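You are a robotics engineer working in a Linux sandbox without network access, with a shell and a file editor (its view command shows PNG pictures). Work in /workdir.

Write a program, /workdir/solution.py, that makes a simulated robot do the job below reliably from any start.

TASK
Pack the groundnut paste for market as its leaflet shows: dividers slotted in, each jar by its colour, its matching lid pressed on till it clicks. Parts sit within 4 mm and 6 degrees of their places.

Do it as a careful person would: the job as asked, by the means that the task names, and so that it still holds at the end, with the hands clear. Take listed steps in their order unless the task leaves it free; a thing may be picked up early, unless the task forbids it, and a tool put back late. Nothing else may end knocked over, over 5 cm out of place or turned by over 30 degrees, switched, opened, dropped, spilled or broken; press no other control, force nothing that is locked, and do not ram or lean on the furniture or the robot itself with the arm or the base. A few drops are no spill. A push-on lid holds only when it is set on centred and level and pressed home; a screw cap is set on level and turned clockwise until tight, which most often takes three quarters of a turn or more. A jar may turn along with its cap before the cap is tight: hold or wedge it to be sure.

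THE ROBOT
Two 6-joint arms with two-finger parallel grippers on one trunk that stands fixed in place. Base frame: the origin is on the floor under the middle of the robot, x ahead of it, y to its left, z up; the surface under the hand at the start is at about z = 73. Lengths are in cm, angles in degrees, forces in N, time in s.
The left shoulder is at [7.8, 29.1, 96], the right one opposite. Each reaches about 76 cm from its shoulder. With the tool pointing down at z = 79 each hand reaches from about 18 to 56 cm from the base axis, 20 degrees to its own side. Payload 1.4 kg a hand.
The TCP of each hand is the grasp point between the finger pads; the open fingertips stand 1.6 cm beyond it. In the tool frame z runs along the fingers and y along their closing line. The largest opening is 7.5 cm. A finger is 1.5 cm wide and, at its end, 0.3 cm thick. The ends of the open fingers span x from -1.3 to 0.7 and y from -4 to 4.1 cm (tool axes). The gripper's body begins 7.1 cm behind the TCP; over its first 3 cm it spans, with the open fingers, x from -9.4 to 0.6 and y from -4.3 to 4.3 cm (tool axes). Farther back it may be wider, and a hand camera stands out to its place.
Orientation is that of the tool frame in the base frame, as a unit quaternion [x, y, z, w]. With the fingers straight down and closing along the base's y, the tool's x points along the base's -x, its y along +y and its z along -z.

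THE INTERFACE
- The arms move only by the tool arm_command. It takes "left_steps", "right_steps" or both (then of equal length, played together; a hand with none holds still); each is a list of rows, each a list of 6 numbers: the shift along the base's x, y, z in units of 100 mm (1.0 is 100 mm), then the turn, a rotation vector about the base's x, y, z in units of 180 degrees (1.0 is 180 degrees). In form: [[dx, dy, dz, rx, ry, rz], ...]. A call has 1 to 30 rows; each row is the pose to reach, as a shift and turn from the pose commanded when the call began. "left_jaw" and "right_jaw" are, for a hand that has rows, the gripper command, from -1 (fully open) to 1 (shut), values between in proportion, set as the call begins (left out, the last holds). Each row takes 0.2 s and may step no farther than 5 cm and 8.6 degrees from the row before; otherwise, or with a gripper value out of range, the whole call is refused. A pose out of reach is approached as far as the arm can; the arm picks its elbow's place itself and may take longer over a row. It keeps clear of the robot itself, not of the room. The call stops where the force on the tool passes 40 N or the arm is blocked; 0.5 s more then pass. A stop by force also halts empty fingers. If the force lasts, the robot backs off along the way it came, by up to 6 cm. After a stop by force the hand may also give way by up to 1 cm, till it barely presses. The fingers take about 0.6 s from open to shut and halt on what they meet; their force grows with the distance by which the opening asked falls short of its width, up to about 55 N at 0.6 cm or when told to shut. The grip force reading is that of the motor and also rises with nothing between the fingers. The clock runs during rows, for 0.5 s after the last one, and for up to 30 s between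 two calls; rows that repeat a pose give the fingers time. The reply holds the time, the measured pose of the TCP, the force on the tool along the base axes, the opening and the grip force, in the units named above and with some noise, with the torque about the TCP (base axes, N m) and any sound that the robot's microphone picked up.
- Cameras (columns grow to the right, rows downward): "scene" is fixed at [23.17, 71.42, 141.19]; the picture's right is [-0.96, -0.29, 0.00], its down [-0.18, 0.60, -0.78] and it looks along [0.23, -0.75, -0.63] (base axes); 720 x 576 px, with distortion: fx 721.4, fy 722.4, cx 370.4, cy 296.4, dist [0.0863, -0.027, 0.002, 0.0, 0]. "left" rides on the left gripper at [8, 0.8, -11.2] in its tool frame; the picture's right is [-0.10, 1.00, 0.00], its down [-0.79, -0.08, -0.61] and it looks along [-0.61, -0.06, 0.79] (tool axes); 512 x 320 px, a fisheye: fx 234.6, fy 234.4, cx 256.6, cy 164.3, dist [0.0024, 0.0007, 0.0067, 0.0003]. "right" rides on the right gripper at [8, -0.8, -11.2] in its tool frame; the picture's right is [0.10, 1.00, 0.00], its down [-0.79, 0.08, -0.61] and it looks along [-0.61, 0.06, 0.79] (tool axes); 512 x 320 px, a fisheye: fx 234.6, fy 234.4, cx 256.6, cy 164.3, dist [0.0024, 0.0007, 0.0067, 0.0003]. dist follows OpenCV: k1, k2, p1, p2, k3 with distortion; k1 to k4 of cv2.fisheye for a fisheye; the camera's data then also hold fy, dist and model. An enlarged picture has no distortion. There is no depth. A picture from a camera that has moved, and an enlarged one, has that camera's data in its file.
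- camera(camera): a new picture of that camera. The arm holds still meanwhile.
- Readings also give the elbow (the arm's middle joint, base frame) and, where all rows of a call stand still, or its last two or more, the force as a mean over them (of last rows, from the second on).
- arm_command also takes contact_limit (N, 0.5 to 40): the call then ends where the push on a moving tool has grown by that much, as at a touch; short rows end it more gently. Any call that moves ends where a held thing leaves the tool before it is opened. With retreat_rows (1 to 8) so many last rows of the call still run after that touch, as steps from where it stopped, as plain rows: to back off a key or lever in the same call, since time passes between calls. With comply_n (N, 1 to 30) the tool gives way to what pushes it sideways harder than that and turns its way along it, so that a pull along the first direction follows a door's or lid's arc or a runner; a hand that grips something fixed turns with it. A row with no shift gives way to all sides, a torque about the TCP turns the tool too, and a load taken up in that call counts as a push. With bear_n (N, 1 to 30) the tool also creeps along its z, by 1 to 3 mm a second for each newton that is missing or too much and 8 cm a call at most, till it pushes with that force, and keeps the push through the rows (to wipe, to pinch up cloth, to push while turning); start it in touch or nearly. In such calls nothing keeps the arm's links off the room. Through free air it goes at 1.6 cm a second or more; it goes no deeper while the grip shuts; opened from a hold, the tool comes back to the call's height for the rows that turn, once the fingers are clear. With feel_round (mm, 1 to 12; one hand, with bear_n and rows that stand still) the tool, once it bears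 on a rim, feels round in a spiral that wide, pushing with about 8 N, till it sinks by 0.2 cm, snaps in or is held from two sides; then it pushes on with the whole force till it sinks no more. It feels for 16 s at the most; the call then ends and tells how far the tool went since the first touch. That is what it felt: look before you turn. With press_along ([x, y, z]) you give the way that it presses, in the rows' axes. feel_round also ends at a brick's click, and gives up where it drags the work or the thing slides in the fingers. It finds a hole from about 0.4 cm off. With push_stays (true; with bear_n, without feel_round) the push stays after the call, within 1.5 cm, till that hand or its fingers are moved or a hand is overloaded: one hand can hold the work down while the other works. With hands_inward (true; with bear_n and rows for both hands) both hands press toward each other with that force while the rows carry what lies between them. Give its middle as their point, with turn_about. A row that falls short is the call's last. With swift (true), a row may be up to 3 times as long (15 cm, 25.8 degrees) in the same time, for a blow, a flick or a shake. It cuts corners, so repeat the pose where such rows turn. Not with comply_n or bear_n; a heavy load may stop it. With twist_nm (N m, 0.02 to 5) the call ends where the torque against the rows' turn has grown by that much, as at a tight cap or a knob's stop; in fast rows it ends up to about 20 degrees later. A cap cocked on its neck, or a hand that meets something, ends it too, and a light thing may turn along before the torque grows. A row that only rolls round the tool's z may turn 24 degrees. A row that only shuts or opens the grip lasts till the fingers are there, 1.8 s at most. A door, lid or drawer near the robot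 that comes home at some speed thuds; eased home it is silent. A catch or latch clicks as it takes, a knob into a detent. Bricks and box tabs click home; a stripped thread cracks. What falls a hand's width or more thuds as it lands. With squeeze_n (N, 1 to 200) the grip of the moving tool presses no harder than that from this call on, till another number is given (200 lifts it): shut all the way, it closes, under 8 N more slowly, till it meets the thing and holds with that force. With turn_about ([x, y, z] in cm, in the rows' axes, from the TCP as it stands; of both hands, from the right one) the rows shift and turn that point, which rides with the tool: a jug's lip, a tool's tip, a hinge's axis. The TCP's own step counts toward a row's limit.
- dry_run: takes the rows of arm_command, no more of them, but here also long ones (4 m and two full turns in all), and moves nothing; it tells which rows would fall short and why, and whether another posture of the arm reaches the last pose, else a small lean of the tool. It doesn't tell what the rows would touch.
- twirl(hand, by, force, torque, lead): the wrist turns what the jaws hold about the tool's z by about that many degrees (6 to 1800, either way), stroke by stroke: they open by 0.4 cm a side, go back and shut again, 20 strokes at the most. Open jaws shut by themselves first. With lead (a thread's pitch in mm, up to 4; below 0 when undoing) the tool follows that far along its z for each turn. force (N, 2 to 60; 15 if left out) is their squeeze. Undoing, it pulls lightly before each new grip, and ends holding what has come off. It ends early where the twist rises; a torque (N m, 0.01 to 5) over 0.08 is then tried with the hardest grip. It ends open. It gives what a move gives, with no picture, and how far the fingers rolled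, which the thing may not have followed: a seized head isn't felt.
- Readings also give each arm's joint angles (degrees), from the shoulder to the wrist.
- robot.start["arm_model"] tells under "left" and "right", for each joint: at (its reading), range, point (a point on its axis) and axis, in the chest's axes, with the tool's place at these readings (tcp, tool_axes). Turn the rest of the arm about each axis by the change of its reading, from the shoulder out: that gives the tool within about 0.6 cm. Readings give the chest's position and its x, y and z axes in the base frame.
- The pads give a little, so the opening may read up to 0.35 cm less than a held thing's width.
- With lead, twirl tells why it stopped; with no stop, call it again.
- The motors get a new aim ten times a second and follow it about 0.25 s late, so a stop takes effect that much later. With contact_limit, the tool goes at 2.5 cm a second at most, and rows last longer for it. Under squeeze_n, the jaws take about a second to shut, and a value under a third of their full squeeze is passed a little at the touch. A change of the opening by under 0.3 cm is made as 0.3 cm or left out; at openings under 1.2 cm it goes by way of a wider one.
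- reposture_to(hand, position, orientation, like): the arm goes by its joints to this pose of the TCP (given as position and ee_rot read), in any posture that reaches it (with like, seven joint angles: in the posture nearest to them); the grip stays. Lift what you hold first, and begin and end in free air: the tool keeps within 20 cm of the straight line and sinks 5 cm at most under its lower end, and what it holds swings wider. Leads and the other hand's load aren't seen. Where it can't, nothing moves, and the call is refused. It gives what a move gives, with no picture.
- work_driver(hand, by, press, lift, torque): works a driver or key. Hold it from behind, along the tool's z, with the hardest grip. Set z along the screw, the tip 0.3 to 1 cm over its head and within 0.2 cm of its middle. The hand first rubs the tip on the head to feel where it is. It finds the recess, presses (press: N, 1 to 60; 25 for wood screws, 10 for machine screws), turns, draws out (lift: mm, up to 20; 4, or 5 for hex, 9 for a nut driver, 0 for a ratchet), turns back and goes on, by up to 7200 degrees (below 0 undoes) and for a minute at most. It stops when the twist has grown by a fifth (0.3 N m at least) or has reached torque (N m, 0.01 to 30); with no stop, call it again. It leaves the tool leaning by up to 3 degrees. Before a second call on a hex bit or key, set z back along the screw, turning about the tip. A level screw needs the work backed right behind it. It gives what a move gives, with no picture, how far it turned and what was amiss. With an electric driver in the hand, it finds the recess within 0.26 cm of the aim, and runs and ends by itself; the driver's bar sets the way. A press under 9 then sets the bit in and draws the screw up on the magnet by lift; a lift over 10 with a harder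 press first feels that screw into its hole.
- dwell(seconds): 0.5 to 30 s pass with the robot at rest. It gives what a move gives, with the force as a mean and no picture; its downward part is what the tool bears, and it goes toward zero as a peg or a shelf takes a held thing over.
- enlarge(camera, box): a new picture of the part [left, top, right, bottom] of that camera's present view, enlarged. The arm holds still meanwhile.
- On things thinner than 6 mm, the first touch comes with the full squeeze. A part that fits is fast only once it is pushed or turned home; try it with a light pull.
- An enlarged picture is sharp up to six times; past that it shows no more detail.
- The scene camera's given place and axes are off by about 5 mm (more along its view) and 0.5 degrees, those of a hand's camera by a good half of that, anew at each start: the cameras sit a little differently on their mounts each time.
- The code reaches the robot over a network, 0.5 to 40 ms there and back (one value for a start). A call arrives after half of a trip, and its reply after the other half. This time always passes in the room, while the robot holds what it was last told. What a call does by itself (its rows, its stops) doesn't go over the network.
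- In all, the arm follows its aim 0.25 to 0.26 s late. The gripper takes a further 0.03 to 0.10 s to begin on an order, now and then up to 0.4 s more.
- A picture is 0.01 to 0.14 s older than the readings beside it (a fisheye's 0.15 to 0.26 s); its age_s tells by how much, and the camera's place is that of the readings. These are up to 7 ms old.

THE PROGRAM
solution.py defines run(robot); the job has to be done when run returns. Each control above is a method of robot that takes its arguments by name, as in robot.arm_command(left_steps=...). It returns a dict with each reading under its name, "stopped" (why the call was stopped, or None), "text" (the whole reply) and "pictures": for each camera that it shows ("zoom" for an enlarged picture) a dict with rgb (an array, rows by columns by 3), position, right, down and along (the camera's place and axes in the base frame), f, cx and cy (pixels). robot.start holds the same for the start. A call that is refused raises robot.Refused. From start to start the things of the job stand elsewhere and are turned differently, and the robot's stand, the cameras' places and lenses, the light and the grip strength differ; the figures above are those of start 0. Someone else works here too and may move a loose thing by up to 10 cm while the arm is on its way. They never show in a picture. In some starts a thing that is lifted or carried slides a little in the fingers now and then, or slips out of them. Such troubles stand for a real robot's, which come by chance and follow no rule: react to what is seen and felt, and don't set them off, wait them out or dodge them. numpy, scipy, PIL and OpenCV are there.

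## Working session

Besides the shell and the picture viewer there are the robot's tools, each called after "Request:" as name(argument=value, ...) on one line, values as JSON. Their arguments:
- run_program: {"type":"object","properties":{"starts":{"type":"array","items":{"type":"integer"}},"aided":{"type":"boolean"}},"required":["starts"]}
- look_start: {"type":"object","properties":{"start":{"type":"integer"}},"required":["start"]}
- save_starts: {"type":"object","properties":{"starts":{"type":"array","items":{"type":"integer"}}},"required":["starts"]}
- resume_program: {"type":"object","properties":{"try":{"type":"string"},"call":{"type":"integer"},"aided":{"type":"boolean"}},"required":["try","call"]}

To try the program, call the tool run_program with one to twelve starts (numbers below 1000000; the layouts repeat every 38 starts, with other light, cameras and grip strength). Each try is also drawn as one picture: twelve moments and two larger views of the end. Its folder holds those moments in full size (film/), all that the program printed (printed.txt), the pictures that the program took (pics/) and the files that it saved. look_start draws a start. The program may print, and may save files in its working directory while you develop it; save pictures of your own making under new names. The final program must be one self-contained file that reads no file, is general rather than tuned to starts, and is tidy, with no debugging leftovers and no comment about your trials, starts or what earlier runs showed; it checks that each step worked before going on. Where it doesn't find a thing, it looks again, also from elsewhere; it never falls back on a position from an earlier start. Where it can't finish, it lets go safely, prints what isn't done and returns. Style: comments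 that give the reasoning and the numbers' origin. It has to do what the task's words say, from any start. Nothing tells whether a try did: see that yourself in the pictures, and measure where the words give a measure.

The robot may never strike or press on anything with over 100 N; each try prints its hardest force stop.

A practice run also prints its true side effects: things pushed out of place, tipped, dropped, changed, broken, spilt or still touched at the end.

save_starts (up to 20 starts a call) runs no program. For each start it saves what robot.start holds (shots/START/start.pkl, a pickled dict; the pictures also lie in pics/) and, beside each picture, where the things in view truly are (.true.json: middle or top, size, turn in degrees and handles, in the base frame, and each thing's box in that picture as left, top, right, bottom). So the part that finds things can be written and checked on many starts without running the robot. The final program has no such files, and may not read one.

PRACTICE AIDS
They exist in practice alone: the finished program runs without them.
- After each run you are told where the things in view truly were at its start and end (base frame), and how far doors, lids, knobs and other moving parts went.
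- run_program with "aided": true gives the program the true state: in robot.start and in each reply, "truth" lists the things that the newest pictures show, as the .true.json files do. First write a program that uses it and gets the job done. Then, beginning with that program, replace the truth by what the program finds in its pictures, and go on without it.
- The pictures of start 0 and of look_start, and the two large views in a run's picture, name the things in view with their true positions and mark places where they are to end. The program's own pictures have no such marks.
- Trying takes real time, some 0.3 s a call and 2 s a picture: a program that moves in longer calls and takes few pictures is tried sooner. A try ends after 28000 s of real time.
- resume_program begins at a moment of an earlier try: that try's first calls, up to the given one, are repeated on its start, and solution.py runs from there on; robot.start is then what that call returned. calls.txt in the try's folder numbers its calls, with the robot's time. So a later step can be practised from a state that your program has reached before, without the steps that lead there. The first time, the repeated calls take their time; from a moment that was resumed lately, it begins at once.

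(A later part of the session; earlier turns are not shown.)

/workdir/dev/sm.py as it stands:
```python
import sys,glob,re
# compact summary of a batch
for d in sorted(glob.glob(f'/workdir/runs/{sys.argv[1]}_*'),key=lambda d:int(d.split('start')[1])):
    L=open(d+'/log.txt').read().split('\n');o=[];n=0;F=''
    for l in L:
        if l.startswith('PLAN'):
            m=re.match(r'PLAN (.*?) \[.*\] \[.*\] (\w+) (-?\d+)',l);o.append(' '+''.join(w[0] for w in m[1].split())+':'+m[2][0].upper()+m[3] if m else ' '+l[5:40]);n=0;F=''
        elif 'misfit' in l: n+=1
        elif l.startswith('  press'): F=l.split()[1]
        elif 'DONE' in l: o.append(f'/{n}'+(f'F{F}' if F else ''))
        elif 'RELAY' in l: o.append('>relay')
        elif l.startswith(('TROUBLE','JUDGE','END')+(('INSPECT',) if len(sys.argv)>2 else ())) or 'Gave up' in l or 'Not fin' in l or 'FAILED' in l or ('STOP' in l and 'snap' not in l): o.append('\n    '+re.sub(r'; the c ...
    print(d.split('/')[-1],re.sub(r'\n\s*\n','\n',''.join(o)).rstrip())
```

Request:
run_program(starts=[22,26,3,8,10,12,14,16,17,18,19,20], aided=true)

```text
start 22: the program ran to its end; ended at 1526 s after 769 calls; force stops 1, the hardest at 40 N; side effects: none; picture: runs/039_start22/film.png
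truly, at the start (base frame, cm): market crate middle [41.5, -3.5, 75.3], turned -90.0 degrees; long divider middle [26.8, -3.1, 75.6], turned -95.0 degrees; short divider middle [18.4, -2.5, 75.6], turned -95.0 degrees; short divider middle [22.6, -2.8, 75.6], turned -95.0 degrees; smooth paste jar middle [52.3, 13.4, 76.1], turned 12.0 degrees; smooth paste jar middle [41.8, 21.0, 76.1], turned -92.0 degrees; smooth paste jar middle [28.4, 14.3, 76.1], turned -180.0 degrees; crunchy paste jar middle [54.8, 21.4, 76.1], turned -102.0 degrees; crunchy paste jar middle [41.4, 13.6, 76.1], turned -94.0 degrees; crunchy paste jar middle [20.6, 10.8, 76.1], turned -115.0 degrees; jar lid middle [52.7, -26.1, 73.8], turned -122.0 degrees; jar lid middle [42.9, -20.0, 73.8], turned -25.0 degrees; jar lid middle [20.9, -29.0, 73.8], turned 84.0 degrees; jar lid middle [55.8, -5.1, 73.8], turned 108.0 degrees; jar lid middle [35.8, -30.4, 73.8], turned 48.0 degrees; jar lid middle [25.3, -19.3, 73.8], turned -10.0 degrees
truly, at the end (base frame, cm): market crate middle [39.6, -4.0, 75.3], turned -93.0 degrees; long divider middle [39.6, -4.0, 75.6], turned -93.0 degrees; short divider middle [39.4, -7.3, 75.6], turned 177.0 degrees; short divider middle [39.8, -0.7, 75.6], turned 176.0 degrees; smooth paste jar middle [36.7, 2.9, 76.9], turned -27.0 degrees; smooth paste jar middle [36.4, -3.8, 76.9], turned -132.0 degrees; smooth paste jar middle [35.8, -10.5, 76.9], turned 156.0 degrees; crunchy paste jar middle [43.3, 2.4, 76.9], turned -152.0 degrees; crunchy paste jar middle [42.7, -4.2, 76.9], turned -108.0 degrees; crunchy paste jar middle [42.4, -10.8, 76.9], turned -83.0 degrees; jar lid middle [36.4, -3.8, 79.6], turned -84.0 degrees; jar lid middle [36.7,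 2.9, 79.6], turned 27.0 degrees; jar lid middle [35.8, -10.5, 79.6], turned 90.0 degrees; jar lid middle [42.4, -10.8, 79.7], turned 110.0 degrees; jar lid middle [42.7, -4.2, 79.6], turned 85.0 degrees; jar lid middle [43.3, 2.4, 79.6], turned 22.0 degrees
Trouble: the fingers closed to 0.0 cm on the yellow lid.
Trouble: the right arm was stopped: stopped in row 10 (right hand): the force on the tool passed its limit at 40 N (the readings are from after the stop); the commanded pose is now the measured one.
The crate is packed.

start 26: the program ran to its end; ended at 1315 s after 657 calls; force stops 0; side effects: none; picture: runs/039_start26/film.png
truly, at the start (base frame, cm): market crate middle [61.5, 6.5, 75.3], turned -90.0 degrees; long divider middle [48.4, 5.7, 75.6], turned -97.0 degrees; short divider middle [40.1, 6.7, 75.6], turned -97.0 degrees; short divider middle [44.3, 6.2, 75.6], turned -97.0 degrees; smooth paste jar middle [75.5, 12.2, 76.1], turned -71.0 degrees; smooth paste jar middle [56.9, 29.6, 76.1], turned -80.0 degrees; smooth paste jar middle [41.1, 23.3, 76.1], turned 37.0 degrees; crunchy paste jar middle [70.9, 28.3, 76.1], turned 150.0 degrees; crunchy paste jar middle [60.4, 22.0, 76.1], turned 92.0 degrees; crunchy paste jar middle [40.4, 33.3, 76.1], turned 86.0 degrees; jar lid middle [70.6, -20.4, 73.8], turned -146.0 degrees; jar lid middle [63.0, -11.6, 73.8], turned -10.0 degrees; jar lid middle [45.0, -24.3, 73.8], turned 77.0 degrees; jar lid middle [75.0, -2.7, 73.8], turned 90.0 degrees; jar lid middle [56.7, -24.2, 73.8], turned 68.0 degrees; jar lid middle [50.5, -10.0, 73.8], turned -50.0 degrees
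truly, at the end (base frame, cm): market crate middle [49.3, 10.7, 75.3], turned -76.0 degrees; long divider middle [49.3, 10.7, 75.6], turned -76.0 degrees; short divider middle [50.1, 7.4, 75.6], turned 14.0 degrees; short divider middle [48.1, 12.3, 79.2], turned 7.0 degrees; smooth paste jar middle [75.5, 12.2, 76.1], turned -71.0 degrees; smooth paste jar middle [56.9, 29.6, 76.1], turned -80.0 degrees; smooth paste jar middle [41.1, 23.3, 76.1], turned 37.0 degrees; crunchy paste jar middle [70.9, 28.3, 76.1], turned 150.0 degrees; crunchy paste jar middle [61.7, 25.8, 76.1], turned 85.0 degrees; crunchy paste jar middle [40.4, 33.3, 76.1], turned 86.0 degrees; jar lid middle [70.6, -20.4, 73.8], turned -146.0 degrees; jar lid middle [63.0, -11.6, 73.8], turned -10.0 degrees; jar lid middle [45.0, -24.3, 73.8], turned 77.0 degrees; jar lid middle [75.0, -2.7, 73.8], turned 90.0 degrees; jar lid middle [56.7, -24.2, 73.8], turned 68.0 degrees; jar lid middle [50.5, -10.0, 73.8], turned -50.0 degrees
Trouble: the long divider needs another hold.
Trouble: the short divider is jammed.
Trouble: the fingers closed to 0.0 cm on the short divider.
Trouble: the crate has moved by 3 cm and 6 degrees.
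Trouble: the crate has moved by 4 cm and 8 degrees.
Trouble: the short divider is jammed.
Trouble: the crate has moved by 3 cm and 9 degrees.
Trouble: the crate has moved by 3 cm and 7 degrees.
Trouble: the crate has moved by 3 cm and 11 degrees.
Gave up on the step of the short dividers. Not done: short dividers, red jars, yellow jars, red lids, yellow lids

start 3: the program ran to its end; ended at 1599 s after 802 calls; force stops 0; side effects: none; picture: runs/039_start3/film.png
truly, at the start (base frame, cm): market crate middle [48.6, 1.6, 75.3], turned -93.0 degrees; long divider middle [31.2, 0.1, 75.6], turned -58.0 degrees; short divider middle [24.1, -4.2, 75.6], turned -58.0 degrees; short divider middle [27.7, -2.0, 75.6], turned -58.0 degrees; smooth paste jar middle [62.5, 20.9, 76.1], turned 156.0 degrees; smooth paste jar middle [44.5, 26.9, 76.1], turned -85.0 degrees; smooth paste jar middle [30.3, 20.0, 76.1], turned -36.0 degrees; crunchy paste jar middle [53.5, 26.9, 76.1], turned -110.0 degrees; crunchy paste jar middle [48.4, 18.4, 76.1], turned 114.0 degrees; crunchy paste jar middle [36.6, 28.5, 76.1], turned -174.0 degrees; jar lid middle [55.2, -29.3, 73.8], turned 49.0 degrees; jar lid middle [44.3, -14.3, 73.8], turned 5.0 degrees; jar lid middle [32.5, -27.5, 73.8], turned -172.0 degrees; jar lid middle [53.1, -16.4, 73.8], turned 11.0 degrees; jar lid middle [45.0, -26.7, 73.8], turned -15.0 degrees; jar lid middle [31.6, -15.8, 73.8], turned 16.0 degrees
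truly, at the end (base frame, cm): market crate middle [44.8, 2.3, 75.3], turned -97.0 degrees; long divider middle [44.9, 2.3, 75.6], turned -97.0 degrees; short divider middle [44.4, -0.9, 75.6], turned 173.0 degrees; short divider middle [45.3, 5.7, 75.6], turned -7.0 degrees; smooth paste jar middle [42.2, 9.2, 76.9], turned 117.0 degrees; smooth paste jar middle [40.7, -3.8, 76.9], turned -129.0 degrees; smooth paste jar middle [41.6, 2.9, 76.9], turned -48.0 degrees; crunchy paste jar middle [48.7, 8.5, 76.9], turned -161.0 degrees; crunchy paste jar middle [47.1, -4.6, 76.9], turned 75.0 degrees; crunchy paste jar middle [48.1, 1.9, 76.9], turned 138.0 degrees; jar lid middle [41.6, 2.9, 79.6], turned 90.0 degrees; jar lid middle [42.2, 9.2, 79.6], turned 30.0 degrees; jar lid middle [40.7, -3.8, 79.6], turned -141.0 degrees; jar lid middle [48.1, 1.9, 79.6], turned 31.0 degrees; jar lid middle [47.1, -4.6, 79.6], turned 13.0 degrees; jar lid middle [48.7, 8.4, 79.7], turned 32.0 degrees
The crate is packed.

start 8: the program ran to its end; ended at 1515 s after 765 calls; force stops 0; side effects: none; picture: runs/039_start8/film.png
truly, at the start (base frame, cm): market crate middle [45.1, 11.8, 75.3], turned -89.0 degrees; long divider middle [31.8, 11.1, 75.6], turned -70.0 degrees; short divider middle [23.9, 8.3, 75.6], turned -70.0 degrees; short divider middle [27.9, 9.7, 75.6], turned -70.0 degrees; smooth paste jar middle [59.0, 28.4, 76.1], turned 62.0 degrees; smooth paste jar middle [48.6, 37.6, 76.1], turned 139.0 degrees; smooth paste jar middle [31.6, 27.3, 76.1], turned 69.0 degrees; crunchy paste jar middle [58.9, 38.4, 76.1], turned -4.0 degrees; crunchy paste jar middle [48.3, 28.4, 76.1], turned 99.0 degrees; crunchy paste jar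 middle [29.7, 36.4, 76.1], turned 159.0 degrees; jar lid middle [58.0, -17.8, 73.8], turned 120.0 degrees; jar lid middle [46.6, -5.6, 73.8], turned 3.0 degrees; jar lid middle [30.3, -16.8, 73.8], turned 14.0 degrees; jar lid middle [59.7, -8.6, 73.8], turned 159.0 degrees; jar lid middle [47.5, -15.2, 73.8], turned 127.0 degrees; jar lid middle [37.5, -7.6, 73.8], turned 15.0 degrees
truly, at the end (base frame, cm): market crate middle [42.4, 12.7, 75.3], turned -88.0 degrees; long divider middle [42.4, 12.7, 75.6], turned -88.0 degrees; short divider middle [42.5, 9.4, 75.6], turned -178.0 degrees; short divider middle [42.3, 16.0, 75.6], turned 1.0 degrees; smooth paste jar middle [38.8, 19.2, 76.9], turned 12.0 degrees; smooth paste jar middle [39.2, 6.0, 76.9], turned 103.0 degrees; smooth paste jar middle [39.2, 12.4, 76.9], turned 39.0 degrees; crunchy paste jar middle [45.4, 19.6, 76.9], turned -43.0 degrees; crunchy paste jar middle [45.7, 12.8, 76.9], turned 58.0 degrees; crunchy paste jar middle [45.7, 6.1, 76.9], turned 125.0 degrees; jar lid middle [39.2, 6.0, 79.6], turned -164.0 degrees; jar lid middle [39.2, 12.4, 79.6], turned -13.0 degrees; jar lid middle [38.8, 19.2, 79.6], turned 167.0 degrees; jar lid middle [45.7, 6.1, 79.6], turned 179.0 degrees; jar lid middle [45.4, 19.6, 79.6], turned -154.0 degrees; jar lid middle [45.7, 12.8, 79.6], turned 33.0 degrees
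The crate is packed.

start 10: the program ran to its end; ended at 1782 s after 914 calls; force stops 0; side effects: none; picture: runs/039_start10/film.png
truly, at the start (base frame, cm): market crate middle [49.6, 5.0, 75.3], turned -92.0 degrees; long divider middle [38.0, 7.1, 75.6], turned -85.0 degrees; short divider middle [29.6, 6.4, 75.6], turned -85.0 degrees; short divider middle [33.8, 6.7, 75.6], turned -85.0 degrees; smooth paste jar middle [62.3, 22.0, 76.1], turned -110.0 degrees; smooth paste jar middle [54.2, 31.8, 76.1], turned -79.0 degrees; smooth paste jar middle [38.7, 23.4, 76.1], turned 3.0 degrees; crunchy paste jar middle [62.9, 31.5, 76.1], turned 50.0 degrees; crunchy paste jar middle [53.5, 22.8, 76.1], turned -75.0 degrees; crunchy paste jar middle [30.1, 24.6, 76.1], turned -44.0 degrees; jar lid middle [70.8, -19.0, 73.8], turned 98.0 degrees; jar lid middle [48.6, -11.5, 73.8], turned 6.0 degrees; jar lid middle [32.3, -17.4, 73.8], turned 98.0 degrees; jar lid middle [57.6, -12.1, 73.8], turned 159.0 degrees; jar lid middle [50.6, -22.1, 73.8], turned -30.0 degrees; jar lid middle [33.7, -7.6, 73.8], turned 5.0 degrees
truly, at the end (base frame, cm): market crate middle [47.3, 5.9, 75.3], turned -93.0 degrees; long divider middle [47.4, 5.8, 75.6], turned -93.0 degrees; short divider middle [47.2, 2.5, 75.6], turned -3.0 degrees; short divider middle [47.6, 9.2, 75.6], turned -4.0 degrees; smooth paste jar middle [44.4, 12.7, 76.9], turned -151.0 degrees; smooth paste jar middle [43.6, -0.4, 76.9], turned -119.0 degrees; smooth paste jar middle [43.8, 6.0, 76.9], turned -23.0 degrees; crunchy paste jar middle [50.0, -1.0, 76.9], turned 3.0 degrees; crunchy paste jar middle [50.6, 5.6, 76.9], turned -108.0 degrees; crunchy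 paste jar middle [51.1, 12.4, 76.9], turned -83.0 degrees; jar lid middle [44.4, 12.7, 79.7], turned 169.0 degrees; jar lid middle [43.6, -0.4, 79.6], turned 24.0 degrees; jar lid middle [43.8, 6.0, 79.6], turned 115.0 degrees; jar lid middle [50.0, -1.0, 79.6], turned 175.0 degrees; jar lid middle [50.6, 5.6, 79.6], turned 13.0 degrees; jar lid middle [51.1, 12.4, 79.6], turned 28.0 degrees
Trouble: the crate is not where it was.
The crate is packed.

start 12: the program ran to its end; ended at 1512 s after 759 calls; force stops 0; side effects: none; picture: runs/039_start12/film.png
truly, at the start (base frame, cm): market crate middle [51.5, 11.2, 75.3], turned -89.0 degrees; long divider middle [36.2, 8.5, 75.6], turned -93.0 degrees; short divider middle [27.8, 8.8, 75.6], turned -93.0 degrees; short divider middle [32.0, 8.6, 75.6], turned -93.0 degrees; smooth paste jar middle [60.8, 29.6, 76.1], turned -168.0 degrees; smooth paste jar middle [49.8, 36.2, 76.1], turned -82.0 degrees; smooth paste jar middle [38.0, 28.5, 76.1], turned -88.0 degrees; crunchy paste jar middle [61.4, 39.0, 76.1], turned 52.0 degrees; crunchy paste jar middle [49.7, 27.6, 76.1], turned -84.0 degrees; crunchy paste jar middle [41.5, 37.1, 76.1], turned -62.0 degrees; jar lid middle [64.0, -15.4, 73.8], turned -3.0 degrees; jar lid middle [43.6, -8.3, 73.8], turned -6.0 degrees; jar lid middle [35.1, -19.6, 73.8], turned 72.0 degrees; jar lid middle [63.9, -6.8, 73.8], turned -44.0 degrees; jar lid middle [46.8, -18.9, 73.8], turned -60.0 degrees; jar lid middle [35.2, -7.8, 73.8], turned -109.0 degrees
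truly, at the end (base frame, cm): market crate middle [48.7, 12.3, 75.3], turned -90.0 degrees; long divider middle [48.7, 12.3, 75.6], turned -90.0 degrees; short divider middle [48.7, 9.1, 75.6], turned 0.0 degrees; short divider middle [48.7, 15.7, 75.6], turned 0.0 degrees; smooth paste jar middle [45.3, 5.7, 76.9], turned 149.0 degrees; smooth paste jar middle [45.3, 12.4, 76.9], turned -114.0 degrees; smooth paste jar middle [45.2, 18.9, 76.9], turned -123.0 degrees; crunchy paste jar middle [52.0, 5.9, 76.9], turned 6.0 degrees; crunchy paste jar middle [51.9, 18.9, 76.9], turned -123.0 degrees; crunchy paste jar middle [52.1, 12.3, 76.9], turned -107.0 degrees; jar lid middle [45.3, 12.4, 79.6], turned 30.0 degrees; jar lid middle [45.2, 18.9, 79.6], turned 25.0 degrees; jar lid middle [45.3, 5.7, 79.6], turned 121.0 degrees; jar lid middle [52.0, 5.9, 79.6], turned 1.0 degrees; jar lid middle [52.1, 12.3, 79.6], turned -42.0 degrees; jar lid middle [52.0, 18.9, 79.7], turned -90.0 degrees
The crate is packed.

start 14: the program ran to its end; ended at 1514 s after 779 calls; force stops 0; side effects: none; picture: runs/039_start14/film.png
truly, at the start (base frame, cm): market crate middle [48.9, 12.5, 75.3], turned -89.0 degrees; long divider middle [33.0, 11.1, 75.6], turned -60.0 degrees; short divider middle [25.7, 7.0, 75.6], turned -60.0 degrees; short divider middle [29.3, 9.0, 75.6], turned -60.0 degrees; smooth paste jar middle [53.5, 28.3, 76.1], turned -110.0 degrees; smooth paste jar middle [43.6, 37.9, 76.1], turned 19.0 degrees; smooth paste jar middle [32.8, 29.8, 76.1], turned -137.0 degrees; crunchy paste jar middle [53.2, 37.3, 76.1], turned 28.0 degrees; crunchy paste jar middle [45.3, 29.0, 76.1], turned -86.0 degrees; crunchy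 paste jar middle [28.7, 40.7, 76.1], turned -117.0 degrees; jar lid middle [58.7, -16.8, 73.8], turned 150.0 degrees; jar lid middle [48.2, -7.3, 73.8], turned -103.0 degrees; jar lid middle [24.7, -5.8, 73.8], turned -5.0 degrees; jar lid middle [59.2, -5.8, 73.8], turned -31.0 degrees; jar lid middle [35.6, -15.8, 73.8], turned -88.0 degrees; jar lid middle [34.9, -7.7, 73.8], turned -101.0 degrees
truly, at the end (base frame, cm): market crate middle [46.6, 13.7, 75.3], turned -92.0 degrees; long divider middle [46.6, 13.7, 75.6], turned -92.0 degrees; short divider middle [46.5, 10.5, 75.6], turned -2.0 degrees; short divider middle [46.7, 17.1, 75.6], turned -2.0 degrees; smooth paste jar middle [43.3, 14.0, 76.9], turned -128.0 degrees; smooth paste jar middle [43.6, 20.6, 76.9], turned -31.0 degrees; smooth paste jar middle [42.8, 7.3, 76.9], turned 177.0 degrees; crunchy paste jar middle [49.8, 7.1, 76.9], turned -23.0 degrees; crunchy paste jar middle [49.6, 13.8, 76.9], turned -133.0 degrees; crunchy paste jar middle [50.2, 20.2, 76.9], turned -171.0 degrees; jar lid middle [42.8, 7.3, 79.7], turned -135.0 degrees; jar lid middle [43.6, 20.6, 79.6], turned -74.0 degrees; jar lid middle [43.3, 14.0, 79.6], turned 25.0 degrees; jar lid middle [49.8, 7.1, 79.6], turned -14.0 degrees; jar lid middle [50.2, 20.2, 79.6], turned -13.0 degrees; jar lid middle [49.6, 13.8, 79.6], turned -59.0 degrees
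The crate is packed.

start 16: the program ran to its end; ended at 1546 s after 784 calls; force stops 0; side effects: none; picture: runs/039_start16/film.png
truly, at the start (base frame, cm): market crate middle [47.9, -9.3, 75.3], turned -97.0 degrees; long divider middle [33.2, -9.6, 75.6], turned -84.0 degrees; short divider middle [24.8, -10.5, 75.6], turned -84.0 degrees; short divider middle [29.0, -10.0, 75.6], turned -84.0 degrees; smooth paste jar middle [56.6, 8.8, 76.1], turned -31.0 degrees; smooth paste jar middle [44.1, 15.4, 76.1], turned -178.0 degrees; smooth paste jar middle [31.0, 6.7, 76.1], turned -53.0 degrees; crunchy paste jar middle [55.7, 20.2, 76.1], turned -110.0 degrees; crunchy paste jar middle [48.2, 6.8, 76.1], turned -94.0 degrees; crunchy paste jar middle [29.5, 16.0, 76.1], turned -68.0 degrees; jar lid middle [61.8, -36.5, 73.8], turned -18.0 degrees; jar lid middle [44.6, -25.8, 73.8], turned -5.0 degrees; jar lid middle [30.9, -34.1, 73.8], turned -131.0 degrees; jar lid middle [56.3, -27.4, 73.8], turned 11.0 degrees; jar lid middle [51.1, -35.3, 73.8], turned -7.0 degrees; jar lid middle [33.6, -25.3, 73.8], turned 3.0 degrees
truly, at the end (base frame, cm): market crate middle [45.4, -9.4, 75.3], turned -98.0 degrees; long divider middle [45.3, -9.4, 75.6], turned -98.0 degrees; short divider middle [44.9, -12.6, 75.6], turned 172.0 degrees; short divider middle [45.8, -6.1, 75.6], turned -8.0 degrees; smooth paste jar middle [42.2, -8.9, 76.9], turned -55.0 degrees; smooth paste jar middle [43.1, -2.5, 76.9], turned 146.0 degrees; smooth paste jar middle [41.1, -15.4, 76.9], turned -62.0 degrees; crunchy paste jar middle [49.6, -3.4, 76.9], turned -157.0 degrees; crunchy paste jar middle [47.8, -16.3, 76.9], turned -102.0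 degrees; crunchy paste jar middle [48.7, -10.0, 76.9], turned -136.0 degrees; jar lid middle [41.1, -15.4, 79.6], turned 26.0 degrees; jar lid middle [42.2, -8.9, 79.6], turned 37.0 degrees; jar lid middle [43.1, -2.5, 79.6], turned -49.0 degrees; jar lid middle [48.7, -10.0, 79.6], turned 50.0 degrees; jar lid middle [47.8, -16.3, 79.6], turned 35.0 degrees; jar lid middle [49.6, -3.4, 79.6], turned -20.0 degrees
The crate is packed.

start 17: the program ran to its end; ended at 1472 s after 725 calls; force stops 0; side effects: none; picture: runs/039_start17/film.png
truly, at the start (base frame, cm): market crate middle [46.5, -8.5, 75.3], turned -90.0 degrees; long divider middle [31.2, -6.4, 75.6], turned -62.0 degrees; short divider middle [23.8, -10.4, 75.6], turned -62.0 degrees; short divider middle [27.5, -8.4, 75.6], turned -62.0 degrees; smooth paste jar middle [60.0, 0.9, 76.1], turned 127.0 degrees; smooth paste jar middle [50.9, 19.6, 76.1], turned -75.0 degrees; smooth paste jar middle [34.4, 6.9, 76.1], turned -87.0 degrees; crunchy paste jar middle [58.5, 9.8, 76.1], turned -176.0 degrees; crunchy paste jar middle [48.8, 8.0, 76.1], turned -82.0 degrees; crunchy paste jar middle [24.8, 11.1, 76.1], turned -73.0 degrees; jar lid middle [56.2, -39.0, 73.8], turned -136.0 degrees; jar lid middle [41.6, -24.7, 73.8], turned -94.0 degrees; jar lid middle [29.1, -37.6, 73.8], turned 28.0 degrees; jar lid middle [58.1, -29.3, 73.8], turned 166.0 degrees; jar lid middle [41.1, -37.9, 73.8], turned -31.0 degrees; jar lid middle [27.2, -24.1, 73.8], turned 67.0 degrees
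truly, at the end (base frame, cm): market crate middle [44.1, -8.7, 75.3], turned -92.0 degrees; long divider middle [44.0, -8.7, 75.6], turned -92.0 degrees; short divider middle [43.9, -12.0, 75.6], turned 178.0 degrees; short divider middle [44.2, -5.5, 75.6], turned -2.0 degrees; smooth paste jar middle [41.0, -2.0, 76.9], turned 108.0 degrees; smooth paste jar middle [40.6, -8.4, 76.9], turned -126.0 degrees; smooth paste jar middle [40.4, -15.5, 76.9], turned -106.0 degrees; crunchy paste jar middle [47.7, -2.3, 76.9], turned 156.0 degrees; crunchy paste jar middle [47.4, -9.0, 76.9], turned -83.0 degrees; crunchy paste jar middle [47.1, -15.4, 76.9], turned -98.0 degrees; jar lid middle [40.6, -8.4, 79.6], turned -84.0 degrees; jar lid middle [40.4, -15.5, 79.6], turned -53.0 degrees; jar lid middle [41.0, -2.0, 79.6], turned 78.0 degrees; jar lid middle [47.7, -2.3, 79.6], turned -160.0 degrees; jar lid middle [47.1, -15.4, 79.6], turned 5.0 degrees; jar lid middle [47.4, -9.0, 79.6], turned 37.0 degrees
The crate is packed.

start 18: the program ran to its end; ended at 1895 s after 921 calls; force stops 0; side effects: none; picture: runs/039_start18/film.png
truly, at the start (base frame, cm): market crate middle [54.6, 6.5, 75.3], turned -90.0 degrees; long divider middle [42.0, 1.2, 75.6], turned -71.0 degrees; short divider middle [34.1, -1.5, 75.6], turned -71.0 degrees; short divider middle [38.0, -0.2, 75.6], turned -71.0 degrees; smooth paste jar middle [68.3, 9.6, 76.1], turned 159.0 degrees; smooth paste jar middle [54.5, 31.9, 76.1], turned -85.0 degrees; smooth paste jar middle [38.3, 20.9, 76.1], turned -137.0 degrees; crunchy paste jar middle [63.5, 25.6, 76.1], turned -39.0 degrees; crunchy paste jar middle [50.9, 23.3, 76.1], turned -96.0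 degrees; crunchy paste jar middle [39.4, 31.2, 76.1], turned 168.0 degrees; jar lid middle [74.8, -23.7, 73.8], turned 113.0 degrees; jar lid middle [68.5, -2.3, 73.8], turned -179.0 degrees; jar lid middle [38.1, -24.4, 73.8], turned -109.0 degrees; jar lid middle [61.7, -12.2, 73.8], turned -149.0 degrees; jar lid middle [58.9, -21.0, 73.8], turned -161.0 degrees; jar lid middle [40.6, -15.7, 73.8], turned 75.0 degrees
truly, at the end (base frame, cm): market crate middle [51.7, 4.9, 75.3], turned -90.0 degrees; long divider middle [51.8, 4.9, 75.6], turned -90.0 degrees; short divider middle [51.7, 1.5, 75.6], turned 0.0 degrees; short divider middle [51.7, 8.2, 75.6], turned 0.0 degrees; smooth paste jar middle [48.3, 11.5, 76.9], turned 148.0 degrees; smooth paste jar middle [48.4, 4.9, 76.9], turned -110.0 degrees; smooth paste jar middle [48.4, -1.8, 76.9], turned -169.0 degrees; crunchy paste jar middle [54.9, -2.0, 76.9], turned -81.0 degrees; crunchy paste jar middle [54.8, 11.7, 76.9], turned -139.0 degrees; crunchy paste jar middle [55.0, 5.0, 76.9], turned 122.0 degrees; jar lid middle [74.8, -23.7, 73.8], turned 113.0 degrees; jar lid middle [48.4, 4.9, 79.6], turned -152.0 degrees; jar lid middle [48.4, -1.8, 79.7], turned -74.0 degrees; jar lid middle [54.9, -2.0, 79.6], turned -125.0 degrees; jar lid middle [54.8, 11.7, 79.7], turned -134.0 degrees; jar lid middle [55.0, 5.0, 79.6], turned 101.0 degrees
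Trouble: the long divider stands 3.0 cm too high.
Trouble: the long divider stands 3.1 cm too high.
Trouble: the yellow lid needs another hold.
Trouble: a yellow lid is out of reach.
Trouble: a yellow lid is out of reach.
Trouble: a yellow lid is out of reach.
Trouble: a yellow lid is out of reach.
Trouble: a yellow lid is out of reach.
Trouble: a yellow lid is out of reach.
Trouble: a yellow lid is out of reach.
Gave up on the step of the yellow lids. Not done: yellow lids

start 19: the program ran to its end; ended at 1382 s after 678 calls; force stops 0; side effects: none; picture: runs/039_start19/film.png
truly, at the start (base frame, cm): market crate middle [46.5, -8.5, 75.3], turned -90.0 degrees; long divider middle [32.0, -2.3, 75.6], turned -91.0 degrees; short divider middle [23.6, -2.2, 75.6], turned -91.0 degrees; short divider middle [27.8, -2.2, 75.6], turned -91.0 degrees; smooth paste jar middle [61.4, -6.8, 76.1], turned 0.0 degrees; smooth paste jar middle [50.6, 18.9, 76.1], turned 1.0 degrees; smooth paste jar middle [38.2, 7.7, 76.1], turned -165.0 degrees; crunchy paste jar middle [58.9, 9.5, 76.1], turned 1.0 degrees; crunchy paste jar middle [47.2, 11.0, 76.1], turned -7.0 degrees; crunchy paste jar middle [36.8, 18.5, 76.1], turned 179.0 degrees; jar lid middle [61.5, -38.3, 73.8], turned -32.0 degrees; jar lid middle [44.5, -24.6, 73.8], turned 32.0 degrees; jar lid middle [27.8, -30.4, 73.8], turned -98.0 degrees; jar lid middle [56.4, -25.9, 73.8], turned 0.0 degrees; jar lid middle [41.7, -34.5, 73.8], turned 42.0 degrees; jar lid middle [29.4, -17.6, 73.8], turned 29.0 degrees
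truly, at the end (base frame, cm): market crate middle [42.7, -9.4, 75.3], turned -92.0 degrees; long divider middle [42.8, -9.4, 75.6], turned -92.0 degrees; short divider middle [42.8, -6.1, 75.6], turned 178.0 degrees; short divider middle [42.6, -12.7, 75.6], turned 177.0 degrees; smooth paste jar middle [38.9, -15.7, 76.9], turned 20.0 degrees; smooth paste jar middle [39.7, -2.5, 76.9], turned -37.0 degrees; smooth paste jar middle [39.2, -9.3, 76.9], turned -173.0 degrees; crunchy paste jar middle [45.8, -9.5, 76.9], turned -20.0 degrees; crunchy paste jar middle [46.4, -2.8, 76.9], turned -34.0 degrees; crunchy paste jar middle [45.5, -16.0, 76.9], turned 129.0 degrees; jar lid middle [39.7, -2.5, 79.6], turned 29.0 degrees; jar lid middle [38.9, -15.7, 79.6], turned -12.0 degrees; jar lid middle [39.2, -9.3, 79.6], turned -15.0 degrees; jar lid middle [45.5, -16.0, 79.6], turned -34.0 degrees; jar lid middle [45.8, -9.5, 79.6], turned 85.0 degrees; jar lid middle [46.4, -2.8, 79.6], turned 64.0 degrees
The crate is packed.

start 20: the program ran to its end; ended at 883 s after 540 calls; force stops 0; side effects: none; picture: runs/039_start20/film.png
truly, at the start (base frame, cm): market crate middle [46.5, 6.5, 75.3], turned -90.0 degrees; long divider middle [31.4, 6.9, 75.6], turned -113.0 degrees; short divider middle [23.7, 10.2, 75.6], turned -113.0 degrees; short divider middle [27.5, 8.6, 75.6], turned -113.0 degrees; smooth paste jar middle [59.0, 22.9, 76.1], turned -33.0 degrees; smooth paste jar middle [44.1, 32.3, 76.1], turned -161.0 degrees; smooth paste jar middle [32.1, 26.5, 76.1], turned -31.0 degrees; crunchy paste jar middle [55.5, 31.5, 76.1], turned 107.0 degrees; crunchy paste jar middle [42.0, 24.1, 76.1], turned -94.0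 degrees; crunchy paste jar middle [32.1, 35.9, 76.1], turned -50.0 degrees; jar lid middle [60.5, -19.4, 73.8], turned -82.0 degrees; jar lid middle [47.1, -9.6, 73.8], turned -35.0 degrees; jar lid middle [26.3, -11.9, 73.8], turned 150.0 degrees; jar lid middle [60.0, 4.8, 73.8], turned -158.0 degrees; jar lid middle [40.3, -21.0, 73.8], turned -33.0 degrees; jar lid middle [35.7, -11.4, 73.8], turned -77.0 degrees
truly, at the end (base frame, cm): market crate middle [45.8, 6.7, 75.3], turned -90.0 degrees; long divider middle [45.8, 6.7, 75.6], turned -90.0 degrees; short divider middle [45.7, 10.0, 75.6], turned 0.0 degrees; short divider middle [45.8, 3.5, 75.6], turned -180.0 degrees; smooth paste jar middle [59.0, 22.9, 76.1], turned -33.0 degrees; smooth paste jar middle [44.1, 32.3, 76.1], turned -161.0 degrees; smooth paste jar middle [32.1, 26.5, 76.1], turned -31.0 degrees; crunchy paste jar middle [55.5, 31.5, 76.1], turned 107.0 degrees; crunchy paste jar middle [44.0, 21.6, 75.7], turned 175.0 degrees; crunchy paste jar middle [49.3, 0.3, 76.9], turned -99.0 degrees; jar lid middle [60.5, -19.4, 73.8], turned -82.0 degrees; jar lid middle [47.1, -9.6, 73.8], turned -35.0 degrees; jar lid middle [26.3, -11.9, 73.8], turned 150.0 degrees; jar lid middle [29.7, -3.7, 73.8], turned 172.0 degrees; jar lid middle [40.3, -21.0, 73.8], turned -33.0 degrees; jar lid middle [35.7, -11.4, 73.8], turned -77.0 degrees
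Trouble: the left arm was stopped: stopped in row 8 (left hand): the held thing left the tool; the commanded pose is now the measured one.
Trouble: a red jar is not to be seen.
Trouble: a red jar is not to be seen.
Trouble: a red jar is not to be seen.
Trouble: a red jar is not to be seen.
Trouble: a red jar is not to be seen.
Trouble: a red jar is not to be seen.
Trouble: a red jar is not to be seen.
Gave up on the step of the red jars. Not done: red jars, yellow jars, red lids, yellow lids
```

```bash
cd /workdir/dev; python3 sm.py 039; wc -l src/*
```

```text
039_start3  ld:L19/8 sd:L12/6 sd:R12/8 rj:L12/5 rj:L19/5 rj:L26/5 yj:L26/5 yj:L12/6 yj:L12/5 rl:L19/4F27 rl:R26/4F20 rl:R12/4F27 yl:R26/5F20 yl:R12/4F20 yl:R12/4F20 f:R19/5 f:R12/4 f:L12/4
    JUDGE 15  l1/-0 s1/-0 s2/-0 j1/0 j1/0 j2/0 j2/0 j2/0 j0/0 l2/-0 l1/-0 l1/-0 l0/-0 l2/-0 l2/1
    END calls 802 clock 1599.4 real 1748 cpu 198
039_start8  ld:L12/5 sd:R26/6 sd:L12/6 rj:L12/5 rj:L19/5 rj:L19/5 yj:L19/5 yj:L12/5 yj:L19/5 rl:R26/4F20 rl:R12>relay rl:L19/4F27 rl:L19/4F20 yl:R19/4F20 yl:L19/4F20 yl:L26/4F20 f:L12/3 f:L12/2 f:L12/2 f:L19/4
    JUDGE 15  l0/-0 s0/-0 s0/-0 j1/0 j1/0 j2/0 j2/0 j0/0 j3/0 l1/-0 l2/-0 l1/-0 l3/-0 l2/-0 l0/-0
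    END calls 765 clock 1514.8 real 1666 cpu 198
039_start10  ld:L12/5 sd:L12/9 sd:L12/12 rj:L12/6 rj:L19/5 rj:L26/5 yj:L26/5 yj:L12/5 yj:L12/5 rl:L12/5F20 rl:R26/4F27 rl:R19/4F20 yl:R41>relay yl:L12/4F20 yl:R19/4F20 yl:R12/4F20 f:L19
    TROUBLE the crate is not where it was straighten 2194 centre 1822 look 1693 sight_crate 1053 call 725
   /5 f:L19/2 f:L19/4 f:L19/4
    JUDGE 15  l1/-0 s1/-0 s1/-0 j1/0 j1/0 j2/0 j3/0 j1/0 j2/0 l1/1 l1/-0 l2/-0 l3/-0 l1/-0 l2/-0
    END calls 914 clock 1782.0 real 1977 cpu 230
039_start12  ld:L19/5 sd:L12/6 sd:L12/6 rj:L26/5 rj:L19/5 rj:L19/5 yj:L19/5 yj:L26/5 yj:L19/5 rl:R37/4F20 rl:R19>relay rl:L26/4F20 rl:L19/4F27 yl:L26/4F20 yl:R32/11F20 yl:L32/4F20 f:L19/2 f:L19/2 f:L12/2
    JUDGE 15  l0/-0 s1/-0 s1/-0 j1/0 j1/0 j2/0 j2/0 j1/0 j1/0 l1/-0 l2/-0 l1/-0 l2/-0 l1/-0 l0/1
    END calls 759 clock 1512.0 real 1661 cpu 191
039_start14  ld:L12/5 sd:L5/6 sd:L12/6 rj:L19/7 rj:L12/5 rj:L12/5 yj:L19/5 yj:L12/5 yj:L12/5 rl:L12/4F20 rl:L26/4F20 rl:R32/4F20 yl:L26/4F20 yl:R26/4F27 yl:L12/4F20 f:L12/4 f:L12/3 f:L12/2 f:L19/2 f:L12/3
    JUDGE 15  l0/-0 s1/-0 s1/-0 j2/0 j2/0 j3/0 j2/0 j4/0 j1/0 l3/1 l2/-0 l2/-0 l2/-0 l1/-0 l4/-0
    END calls 779 clock 1513.5 real 1662 cpu 186
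039_start16  ld:R12/5 sd:L19/6 sd:R12/6 rj:L26/5 rj:R19/6 rj:R26/5 yj:L19/5 yj:L26/5 yj:R19/5 rl:R19/5F20 rl:R12/4F20 rl:R12/4F20 yl:R12/4F20 yl:R19/4F20 yl:R26/4F20 f:R19/2 f:R12/2 f:R12/5 f:R12/3
    JUDGE 15  l1/-0 s1/-0 s1/-0 j1/0 j1/0 j1/0 j1/0 j1/0 j1/0 l1/-0 l1/-0 l1/-0 l1/-0 l1/-0 l1/-0
    END calls 784 clock 1546.0 real 1703 cpu 191
039_start17  ld:R12/5 sd:R19/6 sd:L19/6 rj:R12/5 rj:L26/5 rj:R26/5 yj:L37/5 yj:L19/6 yj:R19/5 rl:R12/4F20 rl:R12/4F20 rl:R12/4F20 yl:R5/4F20 yl:R19/5F20 yl:R12/4F20 f:R12/4 f:L12/3
    JUDGE 15  l1/-0 s1/-0 s1/-0 j0/0 j3/0 j4/0 j1/0 j2/0 j1/0 l3/-0 l4/-0 l0/-0 l1/-0 l1/-0 l2/-0
    END calls 725 clock 1471.8 real 1630 cpu 184
039_start18  ld:L19/15
    TROUBLE the long divider stands 3.0 cm too high advance 2214 deliver 2171 slot_in 1799 finish 1758 call 114
    ld:L26/6
    TROUBLE the long divider stands 3.1 cm too high advance 2214 deliver 2171 slot_in 1799 finish 1758 call 160
    ld:L26/6 sd:L26/12 sd:L12/8 d:R51/0 rj:L32/5 rj:L19/5 rj:L26/5 yj:L19/5 yj:L19/5 yj:L45>relay yj:L19/5 rl:R32/15F20 rl:L26/4F27 rl:R19>relay rl:L19/4F20 yl:R19/4F20 yl:R41>relay yl:L19/4F20 yl:R49
    TROUBLE the yellow lid needs another hold <genexpr> 2246 advance 2213 take 1612 grip 1577 call 902
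    TROUBLE a yellow lid is out of reach pack 2246 <genexpr> 2246 advance 2212 choose 2145 call 904
    TROUBLE a yellow lid is out of reach pack 2246 <genexpr> 2246 advance 2212 choose 2145 call 906
    TROUBLE a yellow lid is out of reach pack 2246 <genexpr> 2246 advance 2212 choose 2145 call 908
    TROUBLE a yellow lid is out of reach pack 2246 <genexpr> 2246 advance 2212 choose 2145 call 910
    TROUBLE a yellow lid is out of reach pack 2246 <genexpr> 2246 advance 2212 choose 2145 call 912
    TROUBLE a yellow lid is out of reach pack 2246 <genexpr> 2246 advance 2212 choose 2145 call 914
    TROUBLE a yellow lid is out of reach pack 2246 <genexpr> 2246 advance 2212 choose 2145 call 916
    PRINT Gave up on the step of the yellow lids. Not done: yellow lids
    JUDGE 14  l1/-0 s1/-0 s0/-0 j1/0 j0/0 j1/0 j3/0 j3/0 j1/0 l0/-0 l1/1 l3/-0 l3/1 l1/-0
    END calls 921 clock 1895.3 real 1932 cpu 224
039_start19  ld:R12/5 sd:R12/6 sd:R12/6 rj:L19/5 rj:R32/5 rj:L26/6 yj:L19/5 yj:R19/5 yj:R32/5 rl:L19/4F20 rl:R12/4F20 rl:R12/4F20 yl:R26/4F27 yl:R12/4F20 yl:R19/4F20
    JUDGE 15  l1/-0 s0/-0 s0/-0 j3/0 j2/0 j2/0 j2/0 j2/0 j3/0 l2/-0 l3/-0 l2/-0 l3/-0 l2/-0 l2/-0
    END calls 678 clock 1382.4 real 1551 cpu 177
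039_start20  ld:L12/5 sd:R19/6 sd:L12/6 f:L32 rj:L26/5 rj:L12
    SOUND/STOP  stopped in row 8 left hand: the held thing left the tool 459.6 call 231
    TROUBLE the left arm was stopped: stopped in row 8 left hand: the held thing left the tool travel 1307 glide 894 _p 2332 play 865 call 231
    TROUBLE a red jar is not to be seen recover 2235 find_again 1523 locate 2328 locate 1475 call 274
    TROUBLE a red jar is not to be seen recover 2235 find_again 1523 locate 2328 locate 1475 call 317
    TROUBLE a red jar is not to be seen recover 2235 find_again 1523 locate 2328 locate 1475 call 362
    TROUBLE a red jar is not to be seen recover 2235 find_again 1523 locate 2328 locate 1475 call 407
    TROUBLE a red jar is not to be seen recover 2235 find_again 1523 locate 2328 locate 1475 call 450
    TROUBLE a red jar is not to be seen recover 2235 find_again 1523 locate 2328 locate 1475 call 493
    TROUBLE a red jar is not to be seen recover 2235 find_again 1523 locate 2328 locate 1475 call 536
    PRINT Gave up on the step of the red jars. Not done: red jars yellow jars red lids yellow lids
    JUDGE 4  l0/-0 s1/-0 s1/-0 j3/0
    END calls 540 clock 883.4 real 999 cpu 125
039_start22  sr:R12/0 ld:L12/9 sd:R12/6 sd:R12/6 rj:L19/5 rj:L19/5 rj:R12/6 yj:L19/5 yj:L19/5 yj:R19/5 rl:L19/4F20 rl:R12/4F20 rl:R19/4F27 yl:R19/4F20 yl:R12/4F27 yl:R-3
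    TROUBLE the fingers closed to 0.0 cm on the yellow lid <genexpr> 2246 advance 2213 take 1612 grip 1600 call 641
    yl:R-3
    SOUND/STOP  stopped in row 10 right hand: the force on the tool passed its limit at 40 N the readings are from after the stop 1304.6 call 653
    TROUBLE the right arm was stopped: stopped in row 10 right hand: the force on the tool passed its limit at 40 N the readings are from after the stop travel 1307 glide 894
    yl:R-3/4F27 f:R12/2 f:L12/3
    JUDGE 15  l0/-0 s0/-0 s0/-0 j1/0 j1/0 j2/0 j1/0 j2/0 j2/0 l1/-0 l1/-0 l2/-0 l2/1 l2/-0 l1/-0
    END calls 769 clock 1525.7 real 1689 cpu 191
039_start26  sc:L26/0 ld:L32
    TROUBLE the long divider needs another hold <genexpr> 2246 advance 2213 take 1612 grip 1577 call 86
    sc:L19/0 sc:L19/0 sc:L26/0 ld:R45/6 sd:L26
    TROUBLE the short divider is jammed advance 2214 deliver 2171 slot_in 1786 draw_out 1768 call 214
    sd:L32
    TROUBLE the fingers closed to 0.0 cm on the short divider <genexpr> 2246 advance 2213 take 1612 grip 1600 call 228
    sd:L26
    TROUBLE the crate has moved by 3 cm and 6 degrees deliver 2171 slot_in 1781 enter 1734 look 1696 call 325
   /31 sd:L32
    TROUBLE the crate has moved by 4 cm and 8 degrees enter 1732 hover 1718 lower 1724 look 1696 call 396
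    TROUBLE the short divider is jammed advance 2205 deliver 2171 slot_in 1786 draw_out 1768 call 421
    sd:L26
    TROUBLE the crate has moved by 3 cm and 9 degrees deliver 2171 slot_in 1781 enter 1734 look 1696 call 588
    TROUBLE the crate has moved by 3 cm and 7 degrees enter 1732 hover 1718 lower 1724 look 1696 call 619
    TROUBLE the crate has moved by 3 cm and 11 degrees enter 1732 hover 1718 lower 1724 look 1696 call 648
    PRINT Gave up on the step of the short dividers. Not done: short dividers red jars yellow jars red lids yellow lids
    SOUND/STOP  stopped in row 6 left hand: the force on the tool changed by as much as was asked; the commanded pose now lies on the rows line as far along as the tool got 1
    JUDGE 2  l0/-0 s1/-0
    END calls 657 clock 1315.2 real 1687 cpu 213
    21 src/00_head.py
   190 src/10_geom.py
   127 src/20_shapes.py
   258 src/30_vision.py
   103 src/35_search.py
   229 src/40_arm.py
   170 src/50_world.py
   169 src/60_plan.py
   258 src/70_survey.py
   357 src/80_skills.py
   243 src/85_fetch.py
   156 src/90_job.py
  2281 total
```

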